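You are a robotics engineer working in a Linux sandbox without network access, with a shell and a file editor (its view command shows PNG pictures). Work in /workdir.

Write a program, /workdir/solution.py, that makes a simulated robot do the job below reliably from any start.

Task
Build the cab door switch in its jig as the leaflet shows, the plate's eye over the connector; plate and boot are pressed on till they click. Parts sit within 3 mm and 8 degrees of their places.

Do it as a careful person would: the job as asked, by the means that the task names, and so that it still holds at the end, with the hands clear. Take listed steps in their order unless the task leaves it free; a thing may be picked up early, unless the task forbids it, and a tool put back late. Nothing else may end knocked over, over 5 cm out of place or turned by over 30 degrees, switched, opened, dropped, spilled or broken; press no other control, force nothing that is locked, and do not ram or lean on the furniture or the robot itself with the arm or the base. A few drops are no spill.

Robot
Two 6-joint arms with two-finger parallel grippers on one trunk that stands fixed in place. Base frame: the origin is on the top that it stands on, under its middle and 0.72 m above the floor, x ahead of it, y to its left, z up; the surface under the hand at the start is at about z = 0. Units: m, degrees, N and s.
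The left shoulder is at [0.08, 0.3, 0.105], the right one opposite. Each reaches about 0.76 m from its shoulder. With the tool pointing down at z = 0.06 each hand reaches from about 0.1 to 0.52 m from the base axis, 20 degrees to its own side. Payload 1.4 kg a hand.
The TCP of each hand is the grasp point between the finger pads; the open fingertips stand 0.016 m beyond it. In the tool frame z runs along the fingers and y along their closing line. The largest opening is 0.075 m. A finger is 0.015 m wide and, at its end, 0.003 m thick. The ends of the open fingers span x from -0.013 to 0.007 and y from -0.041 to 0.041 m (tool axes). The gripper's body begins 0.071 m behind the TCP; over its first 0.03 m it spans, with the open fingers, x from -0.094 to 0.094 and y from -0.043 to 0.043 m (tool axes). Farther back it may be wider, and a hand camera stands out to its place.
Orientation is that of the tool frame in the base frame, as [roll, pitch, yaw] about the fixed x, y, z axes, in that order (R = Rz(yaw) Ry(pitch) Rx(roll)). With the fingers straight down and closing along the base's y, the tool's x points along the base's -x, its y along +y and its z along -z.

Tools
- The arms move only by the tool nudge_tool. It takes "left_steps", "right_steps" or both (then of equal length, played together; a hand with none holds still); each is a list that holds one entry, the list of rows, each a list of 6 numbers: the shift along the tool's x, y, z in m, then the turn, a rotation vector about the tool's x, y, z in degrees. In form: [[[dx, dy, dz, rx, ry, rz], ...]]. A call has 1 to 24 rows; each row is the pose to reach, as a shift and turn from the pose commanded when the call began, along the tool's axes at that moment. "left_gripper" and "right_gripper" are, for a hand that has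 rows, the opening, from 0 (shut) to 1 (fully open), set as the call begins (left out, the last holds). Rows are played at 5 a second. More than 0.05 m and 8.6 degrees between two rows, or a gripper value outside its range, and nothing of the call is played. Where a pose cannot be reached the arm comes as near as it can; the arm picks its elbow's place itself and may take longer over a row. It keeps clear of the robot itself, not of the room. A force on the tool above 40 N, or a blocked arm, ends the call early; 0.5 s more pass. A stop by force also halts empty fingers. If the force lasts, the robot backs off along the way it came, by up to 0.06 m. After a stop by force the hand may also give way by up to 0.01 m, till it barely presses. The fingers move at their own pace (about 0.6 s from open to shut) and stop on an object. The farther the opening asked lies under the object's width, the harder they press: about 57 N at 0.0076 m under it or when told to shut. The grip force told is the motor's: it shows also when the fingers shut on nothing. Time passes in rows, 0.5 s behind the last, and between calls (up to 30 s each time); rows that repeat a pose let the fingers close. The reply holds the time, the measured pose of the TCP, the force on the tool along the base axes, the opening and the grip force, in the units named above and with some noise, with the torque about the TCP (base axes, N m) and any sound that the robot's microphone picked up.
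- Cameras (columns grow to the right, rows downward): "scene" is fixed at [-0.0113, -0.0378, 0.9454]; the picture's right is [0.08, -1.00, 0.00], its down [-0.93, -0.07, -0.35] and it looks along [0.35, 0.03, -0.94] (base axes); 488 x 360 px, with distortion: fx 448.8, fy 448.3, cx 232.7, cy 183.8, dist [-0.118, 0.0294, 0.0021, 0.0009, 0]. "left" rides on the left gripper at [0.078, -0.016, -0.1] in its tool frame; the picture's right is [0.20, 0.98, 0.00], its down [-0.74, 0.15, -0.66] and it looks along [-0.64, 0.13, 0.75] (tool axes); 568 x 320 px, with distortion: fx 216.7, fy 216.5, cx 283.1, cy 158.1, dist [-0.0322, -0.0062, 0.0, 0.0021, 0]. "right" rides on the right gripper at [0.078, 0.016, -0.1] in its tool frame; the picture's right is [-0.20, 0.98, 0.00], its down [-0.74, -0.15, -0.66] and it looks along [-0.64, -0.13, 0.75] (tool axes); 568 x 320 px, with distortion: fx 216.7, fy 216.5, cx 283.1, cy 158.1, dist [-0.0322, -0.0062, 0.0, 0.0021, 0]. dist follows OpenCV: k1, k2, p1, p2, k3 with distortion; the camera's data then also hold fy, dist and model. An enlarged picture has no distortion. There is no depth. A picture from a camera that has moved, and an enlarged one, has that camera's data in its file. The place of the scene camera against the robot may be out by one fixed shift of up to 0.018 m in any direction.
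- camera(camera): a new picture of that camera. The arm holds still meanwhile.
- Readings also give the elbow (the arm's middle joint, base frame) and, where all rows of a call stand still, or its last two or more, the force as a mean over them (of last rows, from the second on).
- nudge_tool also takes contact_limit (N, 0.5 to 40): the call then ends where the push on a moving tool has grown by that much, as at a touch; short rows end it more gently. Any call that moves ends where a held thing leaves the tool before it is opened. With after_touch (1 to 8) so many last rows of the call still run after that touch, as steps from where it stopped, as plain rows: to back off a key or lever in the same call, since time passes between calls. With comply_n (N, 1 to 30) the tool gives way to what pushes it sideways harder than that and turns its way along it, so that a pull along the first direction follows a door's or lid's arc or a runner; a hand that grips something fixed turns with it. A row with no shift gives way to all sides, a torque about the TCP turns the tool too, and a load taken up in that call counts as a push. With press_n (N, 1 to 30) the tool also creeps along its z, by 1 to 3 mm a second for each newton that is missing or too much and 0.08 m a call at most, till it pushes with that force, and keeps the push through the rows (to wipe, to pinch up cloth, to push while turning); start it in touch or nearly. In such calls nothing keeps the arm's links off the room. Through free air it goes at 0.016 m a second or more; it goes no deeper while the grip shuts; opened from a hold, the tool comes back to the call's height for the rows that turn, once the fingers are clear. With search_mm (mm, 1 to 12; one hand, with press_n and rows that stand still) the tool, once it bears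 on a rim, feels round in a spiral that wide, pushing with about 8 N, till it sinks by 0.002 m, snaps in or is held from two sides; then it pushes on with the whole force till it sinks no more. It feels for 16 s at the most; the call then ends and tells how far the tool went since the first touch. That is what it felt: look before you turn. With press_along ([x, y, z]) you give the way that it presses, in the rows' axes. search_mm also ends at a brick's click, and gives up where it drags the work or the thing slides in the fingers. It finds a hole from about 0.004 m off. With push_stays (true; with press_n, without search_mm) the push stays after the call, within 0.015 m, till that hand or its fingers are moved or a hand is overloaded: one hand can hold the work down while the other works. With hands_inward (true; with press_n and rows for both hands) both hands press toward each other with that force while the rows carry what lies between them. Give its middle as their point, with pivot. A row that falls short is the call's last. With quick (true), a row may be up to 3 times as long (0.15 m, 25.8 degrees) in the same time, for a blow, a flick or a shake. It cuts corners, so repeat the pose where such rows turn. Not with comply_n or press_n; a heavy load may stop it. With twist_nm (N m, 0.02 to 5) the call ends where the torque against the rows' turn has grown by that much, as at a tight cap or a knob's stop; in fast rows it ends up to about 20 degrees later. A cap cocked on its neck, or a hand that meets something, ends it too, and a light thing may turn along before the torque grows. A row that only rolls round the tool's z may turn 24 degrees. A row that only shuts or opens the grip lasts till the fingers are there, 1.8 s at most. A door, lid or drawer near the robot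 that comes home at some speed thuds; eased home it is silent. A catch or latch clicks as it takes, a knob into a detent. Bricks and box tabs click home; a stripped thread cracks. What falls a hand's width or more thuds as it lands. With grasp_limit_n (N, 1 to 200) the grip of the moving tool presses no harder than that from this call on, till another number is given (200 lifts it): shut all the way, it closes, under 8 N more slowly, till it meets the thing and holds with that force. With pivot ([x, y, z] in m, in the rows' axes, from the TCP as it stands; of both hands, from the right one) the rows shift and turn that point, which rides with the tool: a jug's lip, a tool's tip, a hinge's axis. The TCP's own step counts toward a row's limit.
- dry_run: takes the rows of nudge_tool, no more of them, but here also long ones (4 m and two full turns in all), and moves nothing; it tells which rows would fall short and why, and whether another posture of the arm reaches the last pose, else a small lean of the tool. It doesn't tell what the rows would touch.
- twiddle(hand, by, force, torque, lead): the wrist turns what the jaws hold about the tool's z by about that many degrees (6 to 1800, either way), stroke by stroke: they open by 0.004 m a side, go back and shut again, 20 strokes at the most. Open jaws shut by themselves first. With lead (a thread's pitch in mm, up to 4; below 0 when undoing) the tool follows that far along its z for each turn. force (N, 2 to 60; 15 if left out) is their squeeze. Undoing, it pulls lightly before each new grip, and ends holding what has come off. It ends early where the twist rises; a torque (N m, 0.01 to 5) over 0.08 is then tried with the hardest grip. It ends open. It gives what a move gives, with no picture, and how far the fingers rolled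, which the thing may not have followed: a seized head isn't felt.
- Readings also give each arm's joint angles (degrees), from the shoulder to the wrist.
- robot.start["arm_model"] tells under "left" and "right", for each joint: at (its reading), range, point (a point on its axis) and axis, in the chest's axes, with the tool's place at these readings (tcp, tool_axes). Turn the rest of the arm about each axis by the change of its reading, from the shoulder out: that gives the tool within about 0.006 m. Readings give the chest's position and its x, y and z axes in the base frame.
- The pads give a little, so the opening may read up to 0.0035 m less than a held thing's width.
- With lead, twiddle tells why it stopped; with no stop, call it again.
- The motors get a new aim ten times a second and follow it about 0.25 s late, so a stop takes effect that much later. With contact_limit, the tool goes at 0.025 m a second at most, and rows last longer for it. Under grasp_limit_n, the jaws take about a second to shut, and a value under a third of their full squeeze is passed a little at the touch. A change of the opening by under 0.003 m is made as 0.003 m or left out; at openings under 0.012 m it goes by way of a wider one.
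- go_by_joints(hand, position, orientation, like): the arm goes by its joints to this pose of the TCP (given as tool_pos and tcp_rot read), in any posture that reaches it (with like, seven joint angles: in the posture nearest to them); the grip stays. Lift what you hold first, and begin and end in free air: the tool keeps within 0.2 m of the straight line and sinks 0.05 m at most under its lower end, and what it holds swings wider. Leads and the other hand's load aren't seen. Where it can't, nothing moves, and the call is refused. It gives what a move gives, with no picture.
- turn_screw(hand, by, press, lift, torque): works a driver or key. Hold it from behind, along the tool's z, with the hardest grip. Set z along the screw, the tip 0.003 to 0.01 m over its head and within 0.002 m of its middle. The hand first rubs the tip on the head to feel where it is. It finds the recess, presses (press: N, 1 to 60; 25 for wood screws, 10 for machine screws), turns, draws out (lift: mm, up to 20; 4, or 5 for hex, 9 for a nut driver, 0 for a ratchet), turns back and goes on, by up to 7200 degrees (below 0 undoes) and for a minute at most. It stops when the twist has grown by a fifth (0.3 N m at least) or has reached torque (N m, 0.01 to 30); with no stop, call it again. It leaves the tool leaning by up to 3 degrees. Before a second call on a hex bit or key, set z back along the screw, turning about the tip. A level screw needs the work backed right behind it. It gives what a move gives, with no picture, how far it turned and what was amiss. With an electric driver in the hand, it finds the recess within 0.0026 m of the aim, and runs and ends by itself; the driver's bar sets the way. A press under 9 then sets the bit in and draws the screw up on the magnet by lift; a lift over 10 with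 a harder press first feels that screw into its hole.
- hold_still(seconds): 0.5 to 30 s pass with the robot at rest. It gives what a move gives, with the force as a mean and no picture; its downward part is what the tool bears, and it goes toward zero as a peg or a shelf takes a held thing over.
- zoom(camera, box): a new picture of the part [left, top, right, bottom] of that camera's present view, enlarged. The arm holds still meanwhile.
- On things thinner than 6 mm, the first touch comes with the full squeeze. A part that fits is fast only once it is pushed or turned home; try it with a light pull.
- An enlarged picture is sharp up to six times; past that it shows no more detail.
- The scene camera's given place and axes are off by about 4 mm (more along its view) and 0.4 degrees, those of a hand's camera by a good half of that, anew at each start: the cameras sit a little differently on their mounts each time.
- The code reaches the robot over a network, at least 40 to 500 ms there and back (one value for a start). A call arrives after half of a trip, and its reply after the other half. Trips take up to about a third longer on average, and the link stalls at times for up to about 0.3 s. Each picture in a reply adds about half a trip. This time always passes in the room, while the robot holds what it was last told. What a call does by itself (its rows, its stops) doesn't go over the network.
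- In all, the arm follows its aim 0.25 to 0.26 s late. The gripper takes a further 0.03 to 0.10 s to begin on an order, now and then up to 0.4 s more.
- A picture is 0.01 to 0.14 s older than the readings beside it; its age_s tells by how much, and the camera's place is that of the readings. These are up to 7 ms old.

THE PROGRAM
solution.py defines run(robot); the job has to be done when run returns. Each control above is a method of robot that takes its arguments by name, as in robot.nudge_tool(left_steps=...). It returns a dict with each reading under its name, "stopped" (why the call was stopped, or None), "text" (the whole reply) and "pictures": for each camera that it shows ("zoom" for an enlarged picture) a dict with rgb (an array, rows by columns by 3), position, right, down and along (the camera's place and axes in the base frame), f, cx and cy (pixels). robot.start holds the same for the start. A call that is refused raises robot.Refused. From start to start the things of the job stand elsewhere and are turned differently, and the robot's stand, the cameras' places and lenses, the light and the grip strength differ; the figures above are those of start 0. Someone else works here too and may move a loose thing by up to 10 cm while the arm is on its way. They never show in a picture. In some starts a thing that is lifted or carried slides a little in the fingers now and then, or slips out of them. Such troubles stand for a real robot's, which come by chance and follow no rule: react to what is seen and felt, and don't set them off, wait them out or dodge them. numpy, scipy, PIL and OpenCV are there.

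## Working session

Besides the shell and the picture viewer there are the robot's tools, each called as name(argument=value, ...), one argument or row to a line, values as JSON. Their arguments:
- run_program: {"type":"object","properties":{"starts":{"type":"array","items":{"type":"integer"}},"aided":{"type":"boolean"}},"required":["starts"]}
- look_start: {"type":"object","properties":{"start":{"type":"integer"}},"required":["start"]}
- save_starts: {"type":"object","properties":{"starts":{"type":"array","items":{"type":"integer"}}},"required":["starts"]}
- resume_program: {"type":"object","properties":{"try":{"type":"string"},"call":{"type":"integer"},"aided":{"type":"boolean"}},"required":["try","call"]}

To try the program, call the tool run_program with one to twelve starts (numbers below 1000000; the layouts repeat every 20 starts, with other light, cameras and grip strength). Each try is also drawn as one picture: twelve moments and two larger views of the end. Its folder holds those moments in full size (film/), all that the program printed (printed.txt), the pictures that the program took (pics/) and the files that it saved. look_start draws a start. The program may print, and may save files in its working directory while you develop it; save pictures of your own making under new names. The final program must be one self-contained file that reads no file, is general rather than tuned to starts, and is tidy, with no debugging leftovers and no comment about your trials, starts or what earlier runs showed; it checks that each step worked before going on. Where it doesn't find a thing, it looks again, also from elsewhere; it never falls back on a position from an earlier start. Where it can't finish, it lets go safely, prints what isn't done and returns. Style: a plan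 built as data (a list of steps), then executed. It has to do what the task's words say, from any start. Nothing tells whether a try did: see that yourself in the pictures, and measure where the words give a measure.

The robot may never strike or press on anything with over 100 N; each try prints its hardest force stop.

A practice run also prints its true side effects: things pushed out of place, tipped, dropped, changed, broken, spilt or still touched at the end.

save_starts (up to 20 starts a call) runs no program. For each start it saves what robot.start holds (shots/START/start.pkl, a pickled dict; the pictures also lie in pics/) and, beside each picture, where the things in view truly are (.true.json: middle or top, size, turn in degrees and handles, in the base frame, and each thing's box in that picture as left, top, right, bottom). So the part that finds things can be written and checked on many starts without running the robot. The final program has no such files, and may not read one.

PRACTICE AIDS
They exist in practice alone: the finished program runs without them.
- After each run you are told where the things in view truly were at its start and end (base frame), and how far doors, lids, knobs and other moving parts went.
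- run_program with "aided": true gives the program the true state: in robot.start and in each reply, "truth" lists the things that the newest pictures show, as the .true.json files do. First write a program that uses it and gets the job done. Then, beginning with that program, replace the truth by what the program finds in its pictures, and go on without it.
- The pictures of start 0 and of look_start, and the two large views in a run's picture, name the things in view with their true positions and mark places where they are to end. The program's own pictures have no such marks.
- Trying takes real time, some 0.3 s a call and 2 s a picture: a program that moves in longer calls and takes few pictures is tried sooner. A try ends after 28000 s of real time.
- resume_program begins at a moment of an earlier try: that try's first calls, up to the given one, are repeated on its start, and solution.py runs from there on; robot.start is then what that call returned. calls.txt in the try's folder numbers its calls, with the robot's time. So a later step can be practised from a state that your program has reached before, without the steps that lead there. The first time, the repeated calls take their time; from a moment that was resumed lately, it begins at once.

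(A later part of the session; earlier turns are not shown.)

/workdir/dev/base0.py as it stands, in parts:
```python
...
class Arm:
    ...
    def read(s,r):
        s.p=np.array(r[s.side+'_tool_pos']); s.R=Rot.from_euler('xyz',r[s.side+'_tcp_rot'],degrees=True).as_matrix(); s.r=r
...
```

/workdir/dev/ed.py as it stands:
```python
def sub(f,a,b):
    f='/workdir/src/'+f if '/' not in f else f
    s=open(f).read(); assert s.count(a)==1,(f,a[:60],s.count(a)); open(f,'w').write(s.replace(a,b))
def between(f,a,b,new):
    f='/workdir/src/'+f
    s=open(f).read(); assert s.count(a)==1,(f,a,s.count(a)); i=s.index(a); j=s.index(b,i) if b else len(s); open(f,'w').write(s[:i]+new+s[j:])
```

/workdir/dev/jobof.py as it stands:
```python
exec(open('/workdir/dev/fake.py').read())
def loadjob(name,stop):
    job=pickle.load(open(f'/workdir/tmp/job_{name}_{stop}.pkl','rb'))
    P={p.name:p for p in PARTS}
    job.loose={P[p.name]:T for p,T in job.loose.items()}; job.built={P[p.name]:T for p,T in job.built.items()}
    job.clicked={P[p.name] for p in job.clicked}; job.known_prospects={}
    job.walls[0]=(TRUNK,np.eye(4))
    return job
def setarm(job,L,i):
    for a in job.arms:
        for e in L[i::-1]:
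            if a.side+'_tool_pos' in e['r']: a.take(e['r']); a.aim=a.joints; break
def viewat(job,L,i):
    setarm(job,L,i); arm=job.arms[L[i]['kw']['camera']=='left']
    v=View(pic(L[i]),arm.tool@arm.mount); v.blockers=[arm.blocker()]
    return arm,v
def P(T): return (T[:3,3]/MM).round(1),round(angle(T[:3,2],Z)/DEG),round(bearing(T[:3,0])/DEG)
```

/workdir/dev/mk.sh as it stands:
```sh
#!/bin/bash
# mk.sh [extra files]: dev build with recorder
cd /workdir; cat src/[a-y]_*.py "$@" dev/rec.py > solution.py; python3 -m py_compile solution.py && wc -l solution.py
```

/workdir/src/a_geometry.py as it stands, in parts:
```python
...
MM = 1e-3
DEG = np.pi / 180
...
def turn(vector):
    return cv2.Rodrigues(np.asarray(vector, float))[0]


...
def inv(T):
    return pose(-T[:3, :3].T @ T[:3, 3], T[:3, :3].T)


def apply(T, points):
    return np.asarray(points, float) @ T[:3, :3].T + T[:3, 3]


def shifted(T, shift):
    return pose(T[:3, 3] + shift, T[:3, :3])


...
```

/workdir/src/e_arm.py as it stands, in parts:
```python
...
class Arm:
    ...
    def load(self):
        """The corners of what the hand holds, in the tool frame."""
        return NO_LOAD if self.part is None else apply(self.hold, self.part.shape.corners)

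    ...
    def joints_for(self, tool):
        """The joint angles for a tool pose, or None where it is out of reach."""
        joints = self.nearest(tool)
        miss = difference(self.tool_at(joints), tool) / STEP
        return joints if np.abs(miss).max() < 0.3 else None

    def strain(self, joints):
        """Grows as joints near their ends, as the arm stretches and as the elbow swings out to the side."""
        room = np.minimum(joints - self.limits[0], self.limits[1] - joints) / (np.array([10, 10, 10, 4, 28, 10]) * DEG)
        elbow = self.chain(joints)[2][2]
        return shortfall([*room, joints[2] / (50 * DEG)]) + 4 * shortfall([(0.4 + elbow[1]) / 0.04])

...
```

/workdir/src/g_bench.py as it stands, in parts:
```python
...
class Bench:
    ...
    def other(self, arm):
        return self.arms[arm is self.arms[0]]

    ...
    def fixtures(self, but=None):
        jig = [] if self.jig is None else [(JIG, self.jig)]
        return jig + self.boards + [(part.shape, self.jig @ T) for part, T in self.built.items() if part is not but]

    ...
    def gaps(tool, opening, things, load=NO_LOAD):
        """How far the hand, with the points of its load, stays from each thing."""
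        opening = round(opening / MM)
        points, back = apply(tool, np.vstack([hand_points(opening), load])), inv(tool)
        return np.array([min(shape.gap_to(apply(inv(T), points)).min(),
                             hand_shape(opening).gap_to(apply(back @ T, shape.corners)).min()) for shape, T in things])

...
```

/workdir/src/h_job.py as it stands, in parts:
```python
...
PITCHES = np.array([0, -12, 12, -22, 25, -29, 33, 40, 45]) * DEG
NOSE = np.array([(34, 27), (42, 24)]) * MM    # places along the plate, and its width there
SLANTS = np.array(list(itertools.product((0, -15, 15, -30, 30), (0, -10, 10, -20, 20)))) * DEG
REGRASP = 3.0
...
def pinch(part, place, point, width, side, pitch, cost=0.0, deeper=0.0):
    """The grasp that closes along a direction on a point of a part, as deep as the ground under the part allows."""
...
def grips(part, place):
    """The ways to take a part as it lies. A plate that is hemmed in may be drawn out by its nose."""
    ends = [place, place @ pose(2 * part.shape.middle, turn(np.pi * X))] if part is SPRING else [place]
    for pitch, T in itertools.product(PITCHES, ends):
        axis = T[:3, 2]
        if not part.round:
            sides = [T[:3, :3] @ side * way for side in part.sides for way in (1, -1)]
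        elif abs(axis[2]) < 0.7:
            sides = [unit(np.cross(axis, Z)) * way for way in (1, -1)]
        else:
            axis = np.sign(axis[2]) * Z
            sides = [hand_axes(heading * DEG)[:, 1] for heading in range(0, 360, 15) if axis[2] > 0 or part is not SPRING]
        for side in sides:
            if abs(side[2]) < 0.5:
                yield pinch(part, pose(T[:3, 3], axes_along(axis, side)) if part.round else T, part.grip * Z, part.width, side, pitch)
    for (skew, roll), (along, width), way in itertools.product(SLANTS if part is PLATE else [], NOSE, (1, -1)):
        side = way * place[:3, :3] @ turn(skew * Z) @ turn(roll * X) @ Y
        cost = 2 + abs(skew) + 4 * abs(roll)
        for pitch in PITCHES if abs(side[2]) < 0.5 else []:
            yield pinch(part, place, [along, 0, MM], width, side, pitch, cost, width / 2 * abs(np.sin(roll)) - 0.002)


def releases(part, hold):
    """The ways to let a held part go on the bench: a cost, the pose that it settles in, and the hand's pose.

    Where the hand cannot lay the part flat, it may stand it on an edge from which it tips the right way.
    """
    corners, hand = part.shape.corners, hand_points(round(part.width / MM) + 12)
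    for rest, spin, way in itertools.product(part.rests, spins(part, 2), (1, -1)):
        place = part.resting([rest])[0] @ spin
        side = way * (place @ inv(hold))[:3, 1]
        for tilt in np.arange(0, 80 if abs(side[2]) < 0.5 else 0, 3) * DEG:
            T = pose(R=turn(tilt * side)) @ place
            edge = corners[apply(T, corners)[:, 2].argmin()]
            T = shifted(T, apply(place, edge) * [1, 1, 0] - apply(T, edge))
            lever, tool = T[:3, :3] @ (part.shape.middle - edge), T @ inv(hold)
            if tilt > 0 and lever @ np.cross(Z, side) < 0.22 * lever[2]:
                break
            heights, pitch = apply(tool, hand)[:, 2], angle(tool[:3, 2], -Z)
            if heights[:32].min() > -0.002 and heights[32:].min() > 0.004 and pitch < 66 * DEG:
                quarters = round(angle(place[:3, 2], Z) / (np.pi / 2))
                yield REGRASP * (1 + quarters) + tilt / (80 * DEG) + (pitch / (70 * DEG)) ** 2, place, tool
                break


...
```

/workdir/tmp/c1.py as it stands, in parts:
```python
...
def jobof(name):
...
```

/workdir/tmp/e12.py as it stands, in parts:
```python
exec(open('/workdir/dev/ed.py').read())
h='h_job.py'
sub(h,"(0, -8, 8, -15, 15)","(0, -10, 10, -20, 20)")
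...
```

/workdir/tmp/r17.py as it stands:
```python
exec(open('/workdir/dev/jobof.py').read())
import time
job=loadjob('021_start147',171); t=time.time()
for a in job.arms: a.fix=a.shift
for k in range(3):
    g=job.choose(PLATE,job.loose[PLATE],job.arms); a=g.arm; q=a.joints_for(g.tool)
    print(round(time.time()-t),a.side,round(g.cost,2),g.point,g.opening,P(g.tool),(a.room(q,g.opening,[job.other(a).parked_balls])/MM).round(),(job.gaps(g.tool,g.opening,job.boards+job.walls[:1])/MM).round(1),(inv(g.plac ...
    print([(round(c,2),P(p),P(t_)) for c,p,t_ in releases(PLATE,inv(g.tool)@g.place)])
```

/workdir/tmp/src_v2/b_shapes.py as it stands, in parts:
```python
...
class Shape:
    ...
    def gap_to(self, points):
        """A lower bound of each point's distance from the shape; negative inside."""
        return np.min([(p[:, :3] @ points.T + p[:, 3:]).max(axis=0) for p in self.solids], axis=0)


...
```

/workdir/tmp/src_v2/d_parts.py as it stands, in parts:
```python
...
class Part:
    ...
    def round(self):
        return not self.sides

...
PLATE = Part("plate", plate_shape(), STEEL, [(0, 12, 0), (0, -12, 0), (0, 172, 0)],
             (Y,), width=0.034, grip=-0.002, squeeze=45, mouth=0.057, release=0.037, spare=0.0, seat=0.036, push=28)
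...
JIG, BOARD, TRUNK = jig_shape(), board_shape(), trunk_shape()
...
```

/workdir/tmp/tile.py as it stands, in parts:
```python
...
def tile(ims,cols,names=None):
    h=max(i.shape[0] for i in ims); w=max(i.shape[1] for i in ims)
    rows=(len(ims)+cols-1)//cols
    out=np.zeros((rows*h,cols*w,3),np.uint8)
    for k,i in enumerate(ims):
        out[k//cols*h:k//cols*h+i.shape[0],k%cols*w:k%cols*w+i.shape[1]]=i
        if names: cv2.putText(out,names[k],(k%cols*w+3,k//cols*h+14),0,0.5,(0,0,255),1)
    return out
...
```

```bash
cd /workdir && export OMP_NUM_THREADS=1 OPENBLAS_NUM_THREADS=1 && cat > tmp/e13.py <<'E'
exec(open('/workdir/dev/ed.py').read())
h='h_job.py'
sub(h,"""NOSE = np.array([(34, 27), (42, 24)]) * MM    # places along the plate, and its width there
""","""EYE = np.array([42, 0, 1]) * MM
""")
between(h,"    for (skew, roll), (along, width), way in","\n\ndef releases","""    for (skew, roll), way, pitch in itertools.product(SLANTS if part is PLATE else [], (1, -1), PITCHES):
        side, width = way * place[:3, :3] @ turn(skew * Z) @ turn(roll * X) @ Y, 0.024 + 0.012 * abs(skew)
        if abs(side[2]) < 0.5:
            yield pinch(part, place, EYE, width, side, pitch, 2 + abs(skew) + 3 * abs(roll), 0.011 * abs(roll) - 0.002)
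""")
E
python3 tmp/e13.py; timeout 500 python3 tmp/r17.py
```

```text
5 left 7.51 [0.042 0.    0.001] 0.04514159265358979 (array([118.8, 178.1,  33.4]), 154, 115) [ 26.  34.  43. 216.] [ 3.  18.5] [-0.24  0.91  0.34] (inf, np.float64(3.17320525631542))
[(np.float64(3.53), (array([-17.5,   0. ,  11.1]), 12, 0), (array([ 27. , -11.3,  27.7]), 147, -159)), (np.float64(3.17), (array([-18. ,   0. ,  11.1]), 12, 0), (array([27.8, -0.8, 28.6]), 151, -154)), (np.float64(3.17), (array([-18. ,   0. ,  11.1]), 12, 0), (array([27.8, -0.8, 28.6]), 151, -154))]
10 left 7.84 [0.042 0.    0.001] 0.04828318530717958 (array([120.3, 178.3,  33.5]), 155, 127) [ 37.  66.  43. 238.] [ 2.8 21.3] [-0.47  0.81  0.34] (inf, np.float64(3.152063022442429))
[(np.float64(3.54), (array([-17.5,   0. ,  11.1]), 12, 0), (array([ 26.8, -14.3,  29.3]), 148, -146)), (np.float64(3.15), (array([-18. ,   0. ,  11.1]), 12, 0), (array([27.6,  0.8, 28.8]), 153, -141)), (np.float64(3.15), (array([-18. ,   0. ,  11.1]), 12, 0), (array([27.6,  0.8, 28.8]), 153, -141))]
15 left 8.44 [0.042 0.    0.001] 0.041999999999999996 (array([117.2, 178.4,  33.3]), 152, 102) [ 13.  20.  37. 212.] [ 2.1 14.3] [-0.    0.94  0.34] (inf, np.float64(3.198074830025664))
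[(np.float64(3.51), (array([-17.5,   0. ,  11.1]), 12, 0), (array([21.5, -9.7, 27.2]), 148, -175)), (np.float64(3.2), (array([-18. ,   0. ,  11.1]), 12, 0), (array([27.6, -2.4, 28.5]), 149, -167)), (np.float64(3.2), (array([-18. ,   0. ,  11.1]), 12, 0), (array([27.6, -2.4, 28.5]), 149, -167))]
```

```bash
cd /workdir && dev/mk.sh && python3 dev/names.py; cat dev/show.sh dev/brief.sh
```

```text
1987 solution.py
undefined RESUME in __init__
unused globals []
unused methods {'__getattr__'}
unknown attrs set()
#!/bin/bash
f=/workdir/runs/$1/debug.txt; [ -f $f ] || f=/workdir/runs/$1/printed.txt
sed 's/np.float64//g' $f | cut -c1-${2:-170} | grep -v '    track\|at grasp\|    jig\|  miss\|    press\|^right_\|^left_\|^right joints\|^left joints\|    spring'
#!/bin/bash
bash /workdir/dev/show.sh $1 ${2:-130} | grep -v '  fit\|examine\|lowered\|dipped\|candidates\|  opening\|watch\|touch'
```

run_program(
  starts=[167,187],
  aided=true,
)

```text
start 167: the program ran to its end; ended at 943 s after 431 calls; force stops 0; side effects: none; picture: runs/024_start167/film.png
truly, at the start (base frame, m): brown switch housing middle [0.351, -0.065, 0.018], turned 75.0 degrees; coil spring middle [0.295, 0.11, 0.013], turned -103.0 degrees; white plunger middle [0.17, -0.136, 0.015], turned 75.0 degrees; steel switch plate middle [0.122, 0.203, 0.015], turned -90.0 degrees; black rubber boot middle [0.084, -0.048, 0.011], turned -33.0 degrees; grey switch cover middle [0.301, 0.306, 0.008], turned -16.0 degrees; boot tip middle [0.288, 0.31, 0.018], slid to 0.0 (shut 0.0, open 0.004); boot tip middle [0.278, 0.38, 0.018], slid to 0.0 (shut 0.0, open 0.004); grey switch cover middle [0.292, 0.381, 0.008], turned 6.0 degrees; grey switch cover middle [0.191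, 0.308, 0.008], turned 11.0 degrees; small kit board middle [0.168, 0.176, 0.011], turned -81.0 degrees; leaflet middle [0.5, -0.053, 0.133], turned -89.0 degrees; grey switch cover middle [0.182, 0.373, 0.008], turned -10.0 degrees; red thumb screw middle [0.318, 0.49, 0.024], turned -90.0 degrees; red thumb screw middle [0.318, 0.53, 0.024], turned -90.0 degrees; leaflet middle [0.487, 0.55, 0.133], turned -90.0 degrees
truly, at the end (base frame, m): brown switch housing middle [0.218, 0.062, 0.03], turned -90.0 degrees; coil spring middle [0.218, 0.07, 0.031], turned -119.0 degrees; white plunger middle [0.218, 0.07, 0.052], turned 76.0 degrees; steel switch plate middle [0.149, 0.232, 0.011], turned -104.0 degrees; black rubber boot middle [0.084, -0.048, 0.011], turned -33.0 degrees; boot tip middle [0.178, 0.305, 0.018], slid to 0.0 (shut 0.0, open 0.004); grey switch cover middle [0.191, 0.308, 0.008], turned 11.0 degrees; boot tip middle [0.278, 0.38, 0.018], slid to 0.0 (shut 0.0, open 0.004); boot tip middle [0.288, 0.31, 0.018], slid to 0.0 (shut 0.0, open 0.004); grey switch cover middle [0.182, 0.373, 0.008], turned -10.0 degrees; grey switch cover middle [0.292, 0.381, 0.008], turned 6.0 degrees; grey switch cover middle [0.301, 0.306, 0.008], turned -16.0 degrees; small kit board middle [0.173, 0.182, 0.011], turned -82.0 degrees; red thumb screw middle [0.318, 0.49, 0.024], turned -90.0 degrees; red thumb screw middle [0.318, 0.53, 0.024], turned -90.0 degrees; screw holder middle [0.318, 0.55, 0.008], turned -90.0 degrees
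truly, parts that move: boot tip slides from 0 (shut) to 4 (open) mm: 0 at the start, 0 to 0 on the way, 0 at the end
troubles 15 Not done: put the plate on, its eye over the connector; pres
calls 432 pics 157 cpu 259

start 187: the program ran to its end; ended at 539 s after 225 calls; force stops 0; side effects: none; picture: runs/024_start187/film.png
truly, at the start (base frame, m): brown switch housing middle [0.351, -0.065, 0.018], turned 75.0 degrees; coil spring middle [0.295, 0.11, 0.013], turned -103.0 degrees; white plunger middle [0.17, -0.136, 0.015], turned 75.0 degrees; steel switch plate middle [0.122, 0.203, 0.015], turned -90.0 degrees; black rubber boot middle [0.084, -0.048, 0.011], turned -33.0 degrees; grey switch cover middle [0.301, 0.306, 0.008], turned -16.0 degrees; boot tip middle [0.288, 0.31, 0.018], slid to 0.0 (shut 0.0, open 0.004); boot tip middle [0.278, 0.38, 0.018], slid to 0.0 (shut 0.0, open 0.004); grey switch cover middle [0.292, 0.381, 0.008], turned 6.0 degrees; grey switch cover middle [0.191, 0.308, 0.008], turned 11.0 degrees; boot tip middle [0.178, 0.305, 0.018], slid to 0.0 (shut 0.0, open 0.004); small kit board middle [0.168, 0.176, 0.011], turned -81.0 degrees; leaflet middle [0.503, -0.054, 0.133], turned -89.0 degrees; grey switch cover middle [0.182, 0.373, 0.008], turned -10.0 degrees; boot tip middle [0.168, 0.375, 0.018], slid to 0.0 (shut 0.0, open 0.004); red thumb screw middle [0.318, 0.49, 0.024], turned -90.0 degrees
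truly, at the end (base frame, m): brown switch housing middle [0.218, 0.062, 0.03], turned -90.0 degrees; coil spring middle [0.218, 0.07, 0.031], turned -127.0 degrees; white plunger middle [0.218, 0.071, 0.052], turned 76.0 degrees; steel switch plate middle [0.122, 0.203, 0.015], turned -90.0 degrees; black rubber boot middle [0.084, -0.048, 0.011], turned -33.0 degrees; boot tip middle [0.168, 0.375, 0.018], slid to 0.0 (shut 0.0, open 0.004); boot tip middle [0.278, 0.38, 0.018], slid to 0.0 (shut 0.0, open 0.004); boot tip middle [0.178, 0.305, 0.018], slid to 0.0 (shut 0.0, open 0.004); grey switch cover middle [0.182, 0.373, 0.008], turned -10.0 degrees; boot tip middle [0.288, 0.31, 0.018], slid to 0.0 (shut 0.0, open 0.004); grey switch cover middle [0.191, 0.308, 0.008], turned 11.0 degrees; grey switch cover middle [0.292, 0.381, 0.008], turned 6.0 degrees; grey switch cover middle [0.301, 0.306, 0.008], turned -16.0 degrees; red thumb screw middle [0.318, 0.49, 0.024], turned -90.0 degrees; red thumb screw middle [0.318, 0.53, 0.024], turned -90.0 degrees; small kit board middle [0.168, 0.176, 0.011], turned -81.0 degrees
truly, parts that move: boot tip slides from 0 (shut) to 4 (open) mm: 0 at the start, 0 to 0 on the way, 0 at the end
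troubles 13 Not done: put the plate on, its eye over the connector; pres
calls 226 pics 77 cpu 123
```

```bash
cd /workdir && bash dev/show.sh 024_start167 150 | sed -n '/put the plate on/,$p' | head -90; echo ======; bash dev/show.sh 024_start187 150 | sed -n '/find the parts/,$p' | grep -v '  fit\|lowered\|dipped' | head -70
```

```text
put the plate on, its eye over the connector 510.7 498.9
  examine plate [(0.7, [124.0, 220.0, 13.0], 15, -90), (0.45, [124.0, 221.0, 20.0], 170, -85)]
  examine plate [(0.82, [124.0, 221.0, 13.0], 14, -90), (0.61, [123.0, 222.0, 18.0], 171, -89)]
grasp plate left 8.1 [121. 177.  33.] tilt 29 head -85
  opening 1.2 41.5
  the fingers did not close squarely on the plate
  examine plate [(0.85, [154.0, 250.0, 10.0], 175, -104), (0.64, [154.0, 250.0, 6.0], 7, -104)]
  examine plate [(0.91, [154.0, 250.0, 9.0], 174, -104), (0.71, [154.0, 249.0, 4.0], 11, -104)]
  examine plate [(0.57, [149.0, 253.0, 9.0], 175, -104)]
   !! right None row 12 (row 12: the arm would meet the robot's body; short by 0.004 m and 0.0 degrees)
  examine plate [(0.64, [150.0, 250.0, 11.0], 174, -103), (0.26, [149.0, 244.0, 7.0], 15, -101)]
grasp plate right 12.0 [140. 202.  23.] tilt 45 head -269
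   !! right None row 10 (row 10: the arm would meet the robot's body; short by 0.01 m and 0.0 degrees)
   !! right None row 1 (row 1: the arm would meet the robot's body; short by 0.01 m and 1.0 degrees)
   !! right None row 1 (row 1: the arm would meet the robot's body; short by 0.011 m and 1.0 degrees)
   !! right None row 1 (row 1: the arm would meet the robot's body; short by 0.007 m and 0.0 degrees)
   !! right None row 1 (row 1: the arm would meet the robot's body; short by 0.009 m and 0.0 degrees)
   !! right None row 1 (row 1: the arm would meet the robot's body; short by 0.008 m and 0.0 degrees)
   !! right None row 1 (row 1: the arm would meet the robot's body; short by 0.008 m and 0.0 degrees)
   !! right None row 1 (row 1: the arm would meet the robot's body; short by 0.008 m and 0.0 degrees)
  the fingers do not get round the plate
  examine plate [(0.61, [150.0, 252.0, 10.0], 175, -104)]
  examine plate [(0.67, [150.0, 250.0, 11.0], 174, -104), (0.26, [149.0, 244.0, 7.0], 15, -102)]
grasp plate right 13.3 [141. 202.  23.] tilt 45 head -269
   !! right None row 10 (row 10: the arm would meet the robot's body; short by 0.004 m and 0.0 degrees)
   !! right None row 4 (row 4: the arm would meet the robot's body; short by 0.006 m and 0.0 degrees)
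  the right hand was held up on its way
  examine plate [(0.49, [149.0, 253.0, 9.0], 175, -104)]
   !! right None row 6 (row 6: the arm would meet the robot's body; short by 0.006 m and 0.0 degrees)
  examine plate [(0.66, [150.0, 250.0, 12.0], 174, -104)]
grasp plate right 13.24 [141. 202.  24.] tilt 45 head -269
   !! right None row 13 (row 13: the arm would meet the robot's body; short by 0.007 m and 1.0 degrees)
   !! right None row 4 (row 4: the arm would meet the robot's body; short by 0.006 m and 0.0 degrees)
  the right hand was held up on its way
  examine plate [(0.47, [149.0, 252.0, 10.0], 175, -104)]
   !! right None row 6 (row 6: the arm would meet the robot's body; short by 0.014 m and 0.0 degrees)
  examine plate [(0.62, [150.0, 250.0, 12.0], 174, -104), (0.26, [149.0, 245.0, 7.0], 15, -101)]
grasp plate right 14.39 [141. 202.  24.] tilt 45 head -269
   !! right None row 14 (row 14: the arm would meet the robot's body; short by 0.006 m and 1.0 degrees)
   !! right None row 4 (row 4: the arm would meet the robot's body; short by 0.011 m and 0.0 degrees)
  the right hand was held up on its way
  examine plate [(0.45, [150.0, 252.0, 10.0], 175, -104)]
   !! right None row 12 (row 12: the arm would meet the robot's body; short by 0.005 m and 1.0 degrees)
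  examine plate [(0.57, [150.0, 250.0, 10.0], 174, -103), (0.28, [148.0, 244.0, 7.0], 15, -101)]
grasp plate right 17.01 [140. 202.  23.] tilt 45 head -269
   !! right None row 10 (row 10: the arm would meet the robot's body; short by 0.009 m and 0.0 degrees)
   !! right None row 1 (row 1: the arm would meet the robot's body; short by 0.012 m and 1.0 degrees)
   !! right None row 1 (row 1: the arm would meet the robot's body; short by 0.009 m and 1.0 degrees)
   !! right None row 1 (row 1: the arm would meet the robot's body; short by 0.011 m and 1.0 degrees)
   !! right None row 1 (row 1: the arm would meet the robot's body; short by 0.011 m and 1.0 degrees)
   !! right None row 1 (row 1: the arm would meet the robot's body; short by 0.011 m and 1.0 degrees)
   !! right None row 1 (row 1: the arm would meet the robot's body; short by 0.011 m and 1.0 degrees)
   !! right None row 1 (row 1: the arm would meet the robot's body; short by 0.01 m and 1.0 degrees)
  the fingers do not get round the plate
  examine plate [(0.81, [153.0, 250.0, 9.0], 175, -103), (0.46, [154.0, 252.0, 8.0], 9, -102)]
  examine plate [(0.86, [155.0, 249.0, 8.0], 174, -104), (0.57, [155.0, 250.0, 9.0], 6, -103)]
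grasp plate left 12.47 [155. 247.  23.] tilt 12 head -104
   !! left None row 8 (row 8: the arm would meet the robot's body; short by 0.019 m and 0.0 degrees)
   !! left None row 2 (row 2: the arm would meet the robot's body; short by 0.004 m and 1.0 degrees)
   !! left None row 1 (row 1: the arm would meet the robot's body; short by 0.007 m and 1.0 degrees)
   !! left None row 1 (row 1: the arm would meet the robot's body; short by 0.008 m and 1.0 degrees)
   !! left None row 1 (row 1: the arm would meet the robot's body; short by 0.008 m and 1.0 degrees)
   !! left None row 1 (row 1: the arm would meet the robot's body; short by 0.008 m and 1.0 degrees)
   !! left None row 1 (row 1: the arm would meet the robot's body; short by 0.008 m and 1.0 degrees)
   !! left None row 1 (row 1: the arm would meet the robot's body; short by 0.008 m and 1.0 degrees)
  the fingers do not get round the plate
  examine plate [(0.82, [153.0, 250.0, 8.0], 175, -104), (0.66, [153.0, 251.0, 11.0], 5, -103)]
  examine plate [(0.85, [153.0, 250.0, 8.0], 175, -104), (0.65, [155.0, 249.0, 8.0], 4, -104)]
grasp plate left 14.14 [154. 247.  23.] tilt 12 head -104
   !! left None row 9 (row 9: the arm would meet the robot's body; short by 0.017 m and 0.0 degrees)
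   !! left None row 2 (row 2: the arm would meet the robot's body; short by 0.006 m and 2.0 degrees)
   !! left None row 1 (row 1: the arm would meet the robot's body; short by 0.006 m and 1.0 degrees)
   !! left None row 1 (row 1: the arm would meet the robot's body; short by 0.008 m and 1.0 degrees)
   !! left None row 1 (row 1: the arm would meet the robot's body; short by 0.008 m and 1.0 degrees)
   !! left None row 1 (row 1: the arm would meet the robot's body; short by 0.008 m and 1.0 degrees)
   !! left None row 1 (row 1: the arm would meet the robot's body; short by 0.008 m and 1.0 degrees)
   !! left None row 1 (row 1: the arm would meet the robot's body; short by 0.008 m and 1.0 degrees)
  the fingers do not get round the plate
  examine plate [(0.81, [153.0, 249.0, 9.0], 175, -104), (0.66, [154.0, 252.0, 11.0], 9, -103)]
  examine plate [(0.85, [153.0, 249.0, 9.0], 175, -104), (0.66, [155.0, 250.0, 9.0], 7, -104)]
grasp plate left 15.06 [154. 247.  23.] tilt 12 head -104
   !! left None row 9 (row 9: the arm would meet the robot's body; short by 0.02 m and 0.0 degrees)
   !! left None row 2 (row 2: the arm would meet the robot's body; short by 0.005 m and 2.0 degrees)
   !! left None row 1 (row 1: the arm would meet the robot's body; short by 0.005 m and 1.0 degrees)
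   !! left None row 1 (row 1: the arm would meet the robot's body; short by 0.007 m and 1.0 degrees)
   !! left None row 1 (row 1: the arm would meet the robot's body; short by 0.007 m and 1.0 degrees)
   !! left None row 1 (row 1: the arm would meet the robot's body; short by 0.007 m and 1.0 degrees)
   !! left None row 1 (row 1: the arm would meet the robot's body; short by 0.008 m and 1.0 degrees)
   !! left None row 1 (row 1: the arm would meet the robot's body; short by 0.007 m and 1.0 degrees)
  the fingers do not get round the plate
======
find the parts 67.7 86.6
  candidates housing [(0.66, [351.0, -76.0, 1.0], 1), (0.38, [351.0, -76.0, -0.0], 1)]
  candidates spring [(0.83, [297.0, 110.0, 0.0], 1), (0.42, [186.0, 38.0, 16.0], 90)]
  candidates plunger [(0.8, [171.0, -139.0, -2.0], 1), (0.31, [409.0, 153.0, 0.0], 1)]
  candidates plate [(0.75, [118.0, 223.0, 10.0], 3), (0.34, [120.0, 224.0, 12.0], 9)]
  candidates boot [(0.83, [80.0, -49.0, -2.0], 1), (0.18, [135.0, 152.0, 10.0], 1)]
put the housing into the pocket 67.7 86.6
  examine housing [(0.73, [351.0, -74.0, -0.0], 1, 75), (0.59, [351.0, -73.0, 35.0], 179, 75)]
  examine housing [(0.8, [350.0, -73.0, 1.0], 1, 75), (0.66, [350.0, -73.0, 37.0], 179, 75)]
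grasp housing right 0.61 [348. -72.  39.] tilt 12 head -15
  opening 27.2 34.6
  watch 0.65 [208. 218. 141.] 40
   !! left None row 17 (row 17: the arm would meet the other arm; short by 0.004 m and 3.0 degrees)
   !! left None row 2 (row 2: the arm would meet the other arm; short by 0.005 m and 4.0 degrees)
  the left hand was held up on its way
set down housing 3.24 [322.  46.   0.] 150 0 from 0 pitch 12
  examine housing [(0.64, [324.0, 46.0, 0.0], 0, 150), (0.57, [324.0, 47.0, 36.0], 179, -29)]
  examine housing [(0.72, [323.0, 47.0, 1.0], 1, 150), (0.61, [323.0, 47.0, 1.0], 1, -30)]
grasp housing right 0.21 [323.  47.  39.] tilt 0 head -30
  opening 27.5 30.4
  watch 0.8 [112. 176. 141.] 40
   !! left None row 14 (row 14: the arm would meet the robot's body; short by 0.003 m and 1.0 degrees)
   !! left None row 2 (row 2: the arm would meet the robot's body; short by 0.012 m and 1.0 degrees)
  the left hand was held up on its way
set down housing 3.12 [319.  57.   0.] -120 0 from 0 pitch 1
  examine housing [(0.63, [319.0, 56.0, 2.0], 1, -120), (0.54, [319.0, 58.0, 0.0], 1, 58)]
  examine housing [(0.71, [320.0, 56.0, 2.0], 1, -120), (0.6, [320.0, 56.0, 2.0], 1, 60)]
grasp housing right 0.12 [319.  56.  42.] tilt 0 head 60
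  opening 27.2 33.6
  watch 0.96 [106. 181. 115.] 28
   !! left None row 14 (row 14: the arm would meet the robot's body; short by 0.024 m and 4.0 degrees)
   !! left None row 2 (row 2: the arm would meet the robot's body; short by 0.012 m and 1.0 degrees)
  the left hand was held up on its way
set down housing 3.12 [319.  57.   0.] -120 0 from 0 pitch 0
  examine housing [(0.65, [320.0, 55.0, 2.0], 1, -120), (0.55, [321.0, 55.0, 37.0], 180, 60)]
  examine housing [(0.72, [320.0, 56.0, 2.0], 1, -119), (0.56, [320.0, 57.0, 2.0], 0, 61)]
grasp housing right 0.12 [320.  56.  41.] tilt 0 head 60
  opening 27.2 34.3
  watch 0.97 [ 95. 155. 141.] 40
sits housing [-0.4 -0.2  0.4 -0.2  0.5  0.4] False
put the spring into the bore 338.8 324.2
  examine spring [(0.75, [298.0, 110.0, -2.0], 0, 0), (0.39, [287.0, 110.0, 6.0], 91, 178)]
  examine spring [(0.84, [295.0, 109.0, -1.0], 1, 4), (0.29, [287.0, 110.0, 6.0], 91, 178)]
grasp spring left 0.06 [295. 109.  31.] tilt 0 head -45
  opening 13.0 14.1
  watch 0.78 [ 234. -132.  157.] 40
sits spring [0. 0. 0. 0. 0. 0.] False
put the plunger on the spring 377.1 389.7
  examine plunger [(0.79, [172.0, -137.0, -0.0], 1, 4), (0.3, [164.0, -140.0, 11.0], 97, -160)]
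  examine plunger [(0.85, [172.0, -137.0, -0.0], 1, 4), (0.26, [164.0, -140.0, 11.0], 97, -160)]
grasp plunger right 0.05 [ 172. -137.   36.] tilt 0 head 60
  opening 11.0 10.8
  watch 0.73 [133. 192. 141.] 40
sits plunger [ 0.4  0.7  0.8 -0.7 -0.2  0. ] False
put the plate on, its eye over the connector 440.1 428.9
   !! left None row 5 (row 5: the arm would meet the robot's body; short by 0.013 m and 2.0 degrees)
   !! left None row 2 (row 2: the arm would meet the robot's body; short by 0.019 m and 4.0 degrees)
  the left hand was held up on its way
   !! left None row 2 (row 2: the arm would meet the robot's body; short by 0.018 m and 4.0 degrees)
   !! left None row 2 (row 2: the arm would meet the robot's body; short by 0.018 m and 4.0 degrees)
  the left hand was held up on its way
   !! left None row 2 (row 2: the arm would meet the robot's body; short by 0.019 m and 4.0 degrees)
   !! left None row 2 (row 2: the arm would meet the robot's body; short by 0.019 m and 4.0 degrees)
  the left hand was held up on its way
   !! left None row 2 (row 2: the arm would meet the robot's body; short by 0.018 m and 4.0 degrees)
   !! left None row 2 (row 2: the arm would meet the robot's body; short by 0.019 m and 4.0 degrees)
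  the left hand was held up on its way
   !! left None row 2 (row 2: the arm would meet the robot's body; short by 0.019 m and 4.0 degrees)
   !! left None row 2 (row 2: the arm would meet the robot's body; short by 0.019 m and 4.0 degrees)
  the left hand was held up on its way
```

```bash
cd /workdir && export OMP_NUM_THREADS=1 OPENBLAS_NUM_THREADS=1 && sed -n '/put the plate on/,$p' runs/024_start167/debug.txt | head -24 | cut -c1-150; cat > tmp/r20.py <<'E'
exec(open('/workdir/dev/fake.py').read())
L=load('024_start167')
i0=[i for i,e in enumerate(L) if e['r'].get('clock',0)>510][0]
ims=[];names=[]
for i in range(i0,i0+34):
    e=L[i]; r=e['r']
    if e['tag']=='zoom':
        ims.append(pic(e)['rgb'][:,:,::-1]); names.append(str(i))
    else: print(i,{k:v for k,v in e['kw'].items() if 'steps' not in k},r['left_tool_pos'],r['left_opening'],r['left_contact_force'],r['stopped'])
cv2.imwrite('tmp/a.png',tile(ims[:9],3,names[:9]))
E
python3 tmp/r20.py
```

```text
put the plate on, its eye over the connector 510.7 498.9
  examine plate [(0.7, [124.0, 220.0, 13.0], 15, -90), (0.45, [124.0, 221.0, 20.0], 170, -85)]
  examine plate [(0.82, [124.0, 221.0, 13.0], 14, -90), (0.61, [123.0, 222.0, 18.0], 171, -89)]
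    track 0.8 [ 0.9 -1.   0.7 -0.3 -0.4  0.2]
    track 0.96 [-1.   1.1  0.2  0.1  0.3 -0.1]
grasp plate left 8.1 [121. 177.  33.] tilt 29 head -85
    track 0.78 [ 0.7  2.3  1.3 -0.1 -0.4 -0.4]
  at grasp [ -2.6  -1.3 -27.3   0.4  -0.1  -0.1] [ 0.3 -0.3  0.4]
    track 0.77 [ 0.4  0.   0.3 -0.1 -0.   0.1]
  at grasp [  0.1  -0.5 -20.7  -0.1  -0.4  -0.1] [0.1 0.  0.3]
    track 0.77 [-0.5  0.4 -0.2  0.   0.   0. ]
  at grasp [  0.2  -1.1 -13.    0.    0.3  -0. ] [-0.1  0.7 -0.8]
    track 0.76 [ 0.1  0.1  0.1 -0.   0.   0.1]
  at grasp [-0.7  1.5 -3.4 -0.1 -0.   0.3] [-1.8 -1.3  2. ]
    track 0.76 [-0.3 -0.1 -0.2 -0.   0.   0.1]
  at grasp [-0.8  1.4 -3.1 -0.1 -0.1  0.2] [-1.8 -4.7  6.8]
    track 0.76 [-0.5 -0.  -0.2 -0.   0.   0. ]
  at grasp [-0.4  1.4 -2.8 -0.3 -0.3  0.3] [-2.9 -5.1  9.1]
    track 0.76 [-0.4  0.1 -0.2 -0.   0.1  0.1]
  at grasp [-0.5  1.4 -2.4 -0.3 -0.5 -0.3] [-3.6 -5.2 12. ]
  opening 1.2 41.5
  the fingers did not close squarely on the plate
  examine plate [(0.85, [154.0, 250.0, 10.0], 175, -104), (0.64, [154.0, 250.0, 6.0], 7, -104)]
  examine plate [(0.91, [154.0, 250.0, 9.0], 174, -104), (0.71, [154.0, 249.0, 4.0], 11, -104)]
253 {} [0.1119, 0.182, 0.1493] 0.0748 [0.3, 0.3, -0.4] None
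256 {} [0.1119, 0.182, 0.149] 0.0748 [0.3, -0.6, 0.1] None
257 {'left_gripper': 1.0} [0.0482, 0.1698, 0.0988] 0.0748 [-0.6, 0.5, 0.6] None
259 {'left_gripper': 1.0} [0.1126, 0.1655, 0.1002] 0.0748 [0.7, -0.5, 1.1] None
261 {'left_gripper': 0.5599999999999999} [0.0939, 0.1495, 0.047] 0.0416 [0.3, -0.3, 0.4] None
263 {'contact_limit': 14} [0.0964, 0.1546, 0.0428] 0.0416 [0.1, 0.0, 0.3] None
265 {'contact_limit': 14} [0.0975, 0.158, 0.0353] 0.0416 [-0.1, 0.7, -0.8] None
267 {'contact_limit': 14} [0.1033, 0.1612, 0.0276] 0.0416 [-1.8, -1.3, 2.0] None
269 {'contact_limit': 14} [0.1029, 0.1611, 0.0271] 0.0416 [-1.8, -4.7, 6.8] None
271 {'contact_limit': 14} [0.1023, 0.1615, 0.0269] 0.0416 [-2.9, -5.1, 9.1] None
273 {'contact_limit': 14} [0.1022, 0.1617, 0.0264] 0.042 [-3.6, -5.2, 12.0] None
275 {'contact_limit': 14} [0.1021, 0.1618, 0.0262] 0.0416 [-5.8, -6.1, 14.7] None
276 {'grasp_limit_n': 45, 'left_gripper': 0.0} [0.1047, 0.1824, 0.0291] 0.0012 [0.6, -2.3, 8.3] None
277 {'grasp_limit_n': 200, 'right_gripper': 0.4373333333333333} [0.1049, 0.1828, 0.029] 0.0012 [0.1, -0.3, 8.0] None
278 {'grasp_limit_n': 200, 'left_gripper': 0.12266666666666667} [0.1046, 0.1814, 0.0251] 0.0084 [-0.3, -0.8, 6.7] None
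279 {} [0.1031, 0.1697, 0.0537] 0.0084 [0.4, 0.4, 0.1] None
280 {'left_gripper': 1.0} [0.1699, 0.2113, 0.1029] 0.0744 [-0.3, -0.2, -0.3] None
282 {'left_gripper': 1.0} [0.1649, 0.2186, 0.0959] 0.0744 [0.3, 0.2, 0.7] None
284 {} [0.2194, 0.3395, 0.1395] 0.0744 [0.8, -0.2, 1.1] None
285 {} [0.2211, 0.3391, 0.1335] 0.0744 [0.3, 0.2, 0.4] None
286 {'right_gripper': 1.0} [0.221, 0.339, 0.1333] 0.0744 [0.1, -0.5, -1.0] None
```

View /workdir/tmp/a.png

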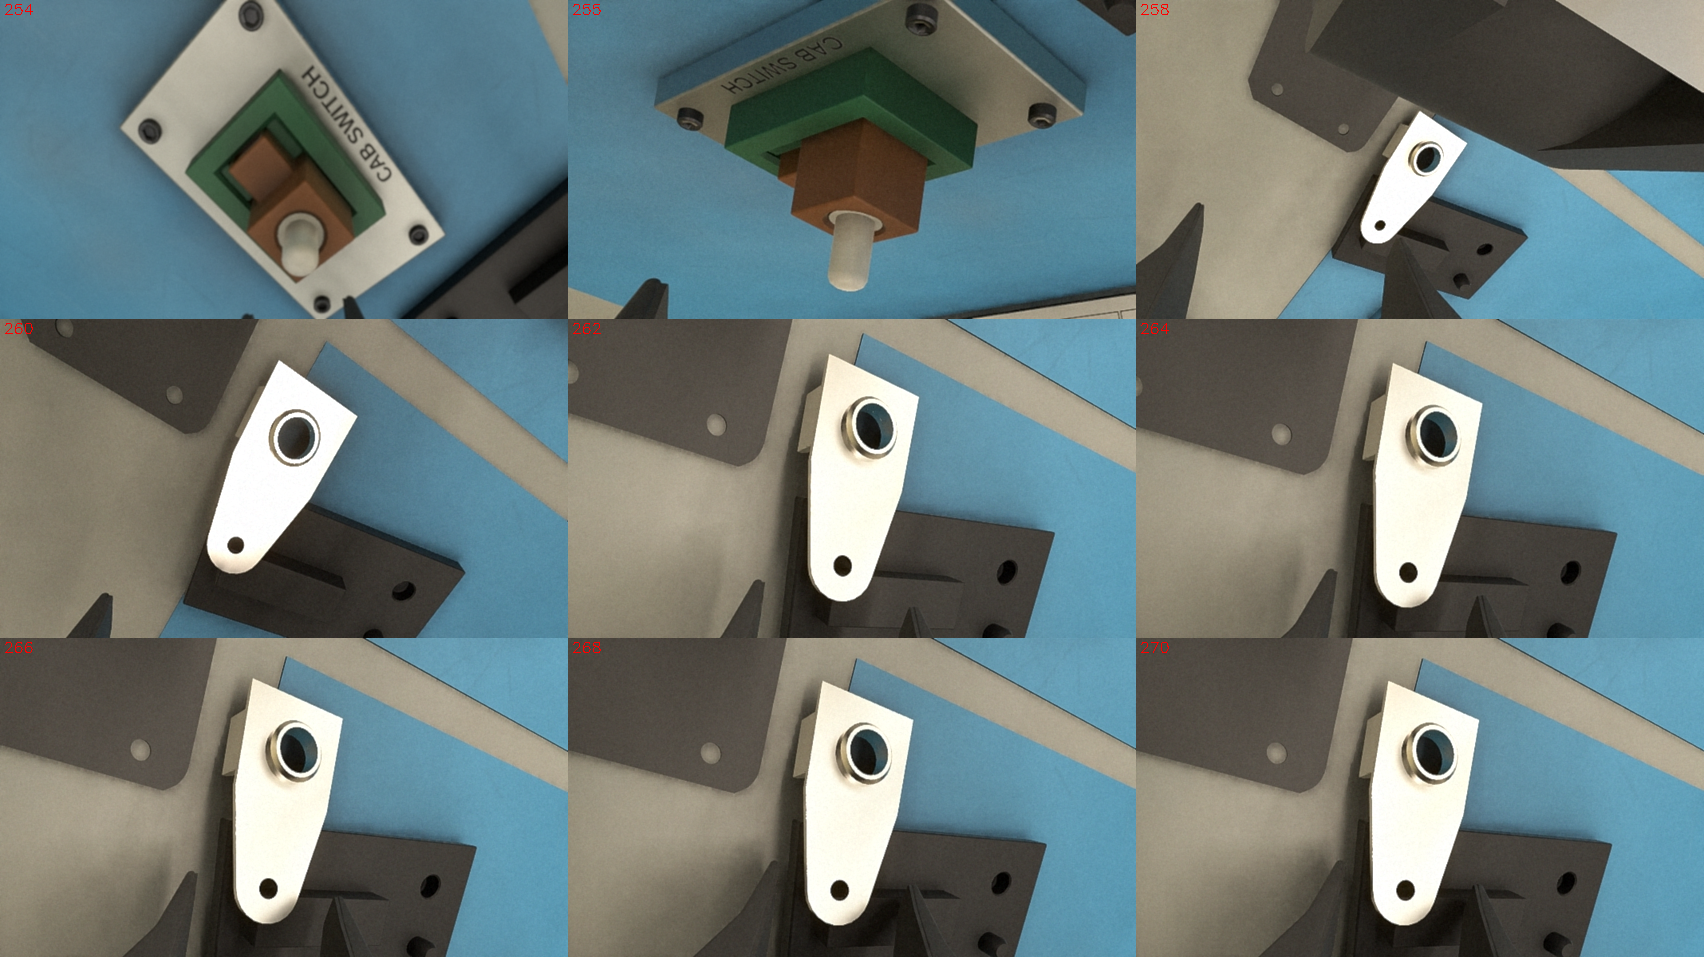

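```bash
cd /workdir && export OMP_NUM_THREADS=1 OPENBLAS_NUM_THREADS=1 && cat > tmp/r21.py <<'E'
exec(open('/workdir/dev/jobof.py').read())
import time
job=loadjob('021_start147',171); t=time.time()
for a in job.arms: a.fix=a.shift
place=shifted(job.loose[PLATE],-0.002*Z)
res=[]
rng=np.random.default_rng(int(sys.argv[1]))
# dense finger surface
def fingers(op):
    zs=[16,11,6,0,-11]; far=[-5,-12,-18,-26,-41]; th=[3,4,5,6,8]
    return np.array([(x,k*(op/2+y),z) for z in np.arange(-11,16.1,1.5) for x in np.linspace(6,np.interp(-z,np.negative(zs),far),8) for y in (0,np.interp(-z,np.negative(zs),th)) for k in (-1,1)])*MM
while time.time()-t<200:
    arm=job.arms[int(sys.argv[1])]
    along=rng.uniform(0,0.046); skew=rng.uniform(-40,40); roll=rng.uniform(-12,12); pitch=rng.uniform(-36,50); way=rng.choice([1,-1]); deep=rng.uniform(-0.003,0.001)
    width=np.interp(along,[0.014,0.042],[0.0333,0.0228])/np.cos(skew*DEG)+0.007*abs(np.sin(skew*DEG))
    side=way*place[:3,:3]@turn(skew*DEG*Z)@turn(roll*DEG*X)@Y
    g=pinch(PLATE,place,[along,0,MM],width,side,pitch*DEG,0,deep)
    gb=min(BOARD.gap_to(apply(inv(job.boards[0][1])@g.tool,fingers(w/MM))).min() for w in (width-0.002,width+0.008))
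    if gb<0.0025: continue
    F=apply(inv(place)@g.tool,fingers(width/MM)); cover=max(F[0::2,2].min(),F[1::2,2].min())
    if cover>-0.002: continue
    q=arm.joints_for(g.tool)
    if q is None: continue
    room=arm.room(q,width+0.008,[job.other(arm).parked_balls])
    gw=job.gaps(g.tool,width+0.008,job.walls[:1]+job.fixtures()[:1]).min()
    if room.min()<0.009 or gw<0.004: continue
    res.append((round(room.min()/MM,1),arm.side,round(along/MM),round(skew),round(roll),way,round(pitch),(room/MM).round(),round(gb/MM,1),round(gw/MM,1),round(cover/MM,1),round(arm.strain(q),2)))
res.sort(key=first,reverse=True)
for r in res[:22]: print(*r)
print(len(res))
E
(timeout 500 python3 tmp/r21.py 0 > tmp/o0.txt &  timeout 500 python3 tmp/r21.py 1 > tmp/o1.txt; wait); cat tmp/o0.txt tmp/o1.txt
```

```text
0
0
```

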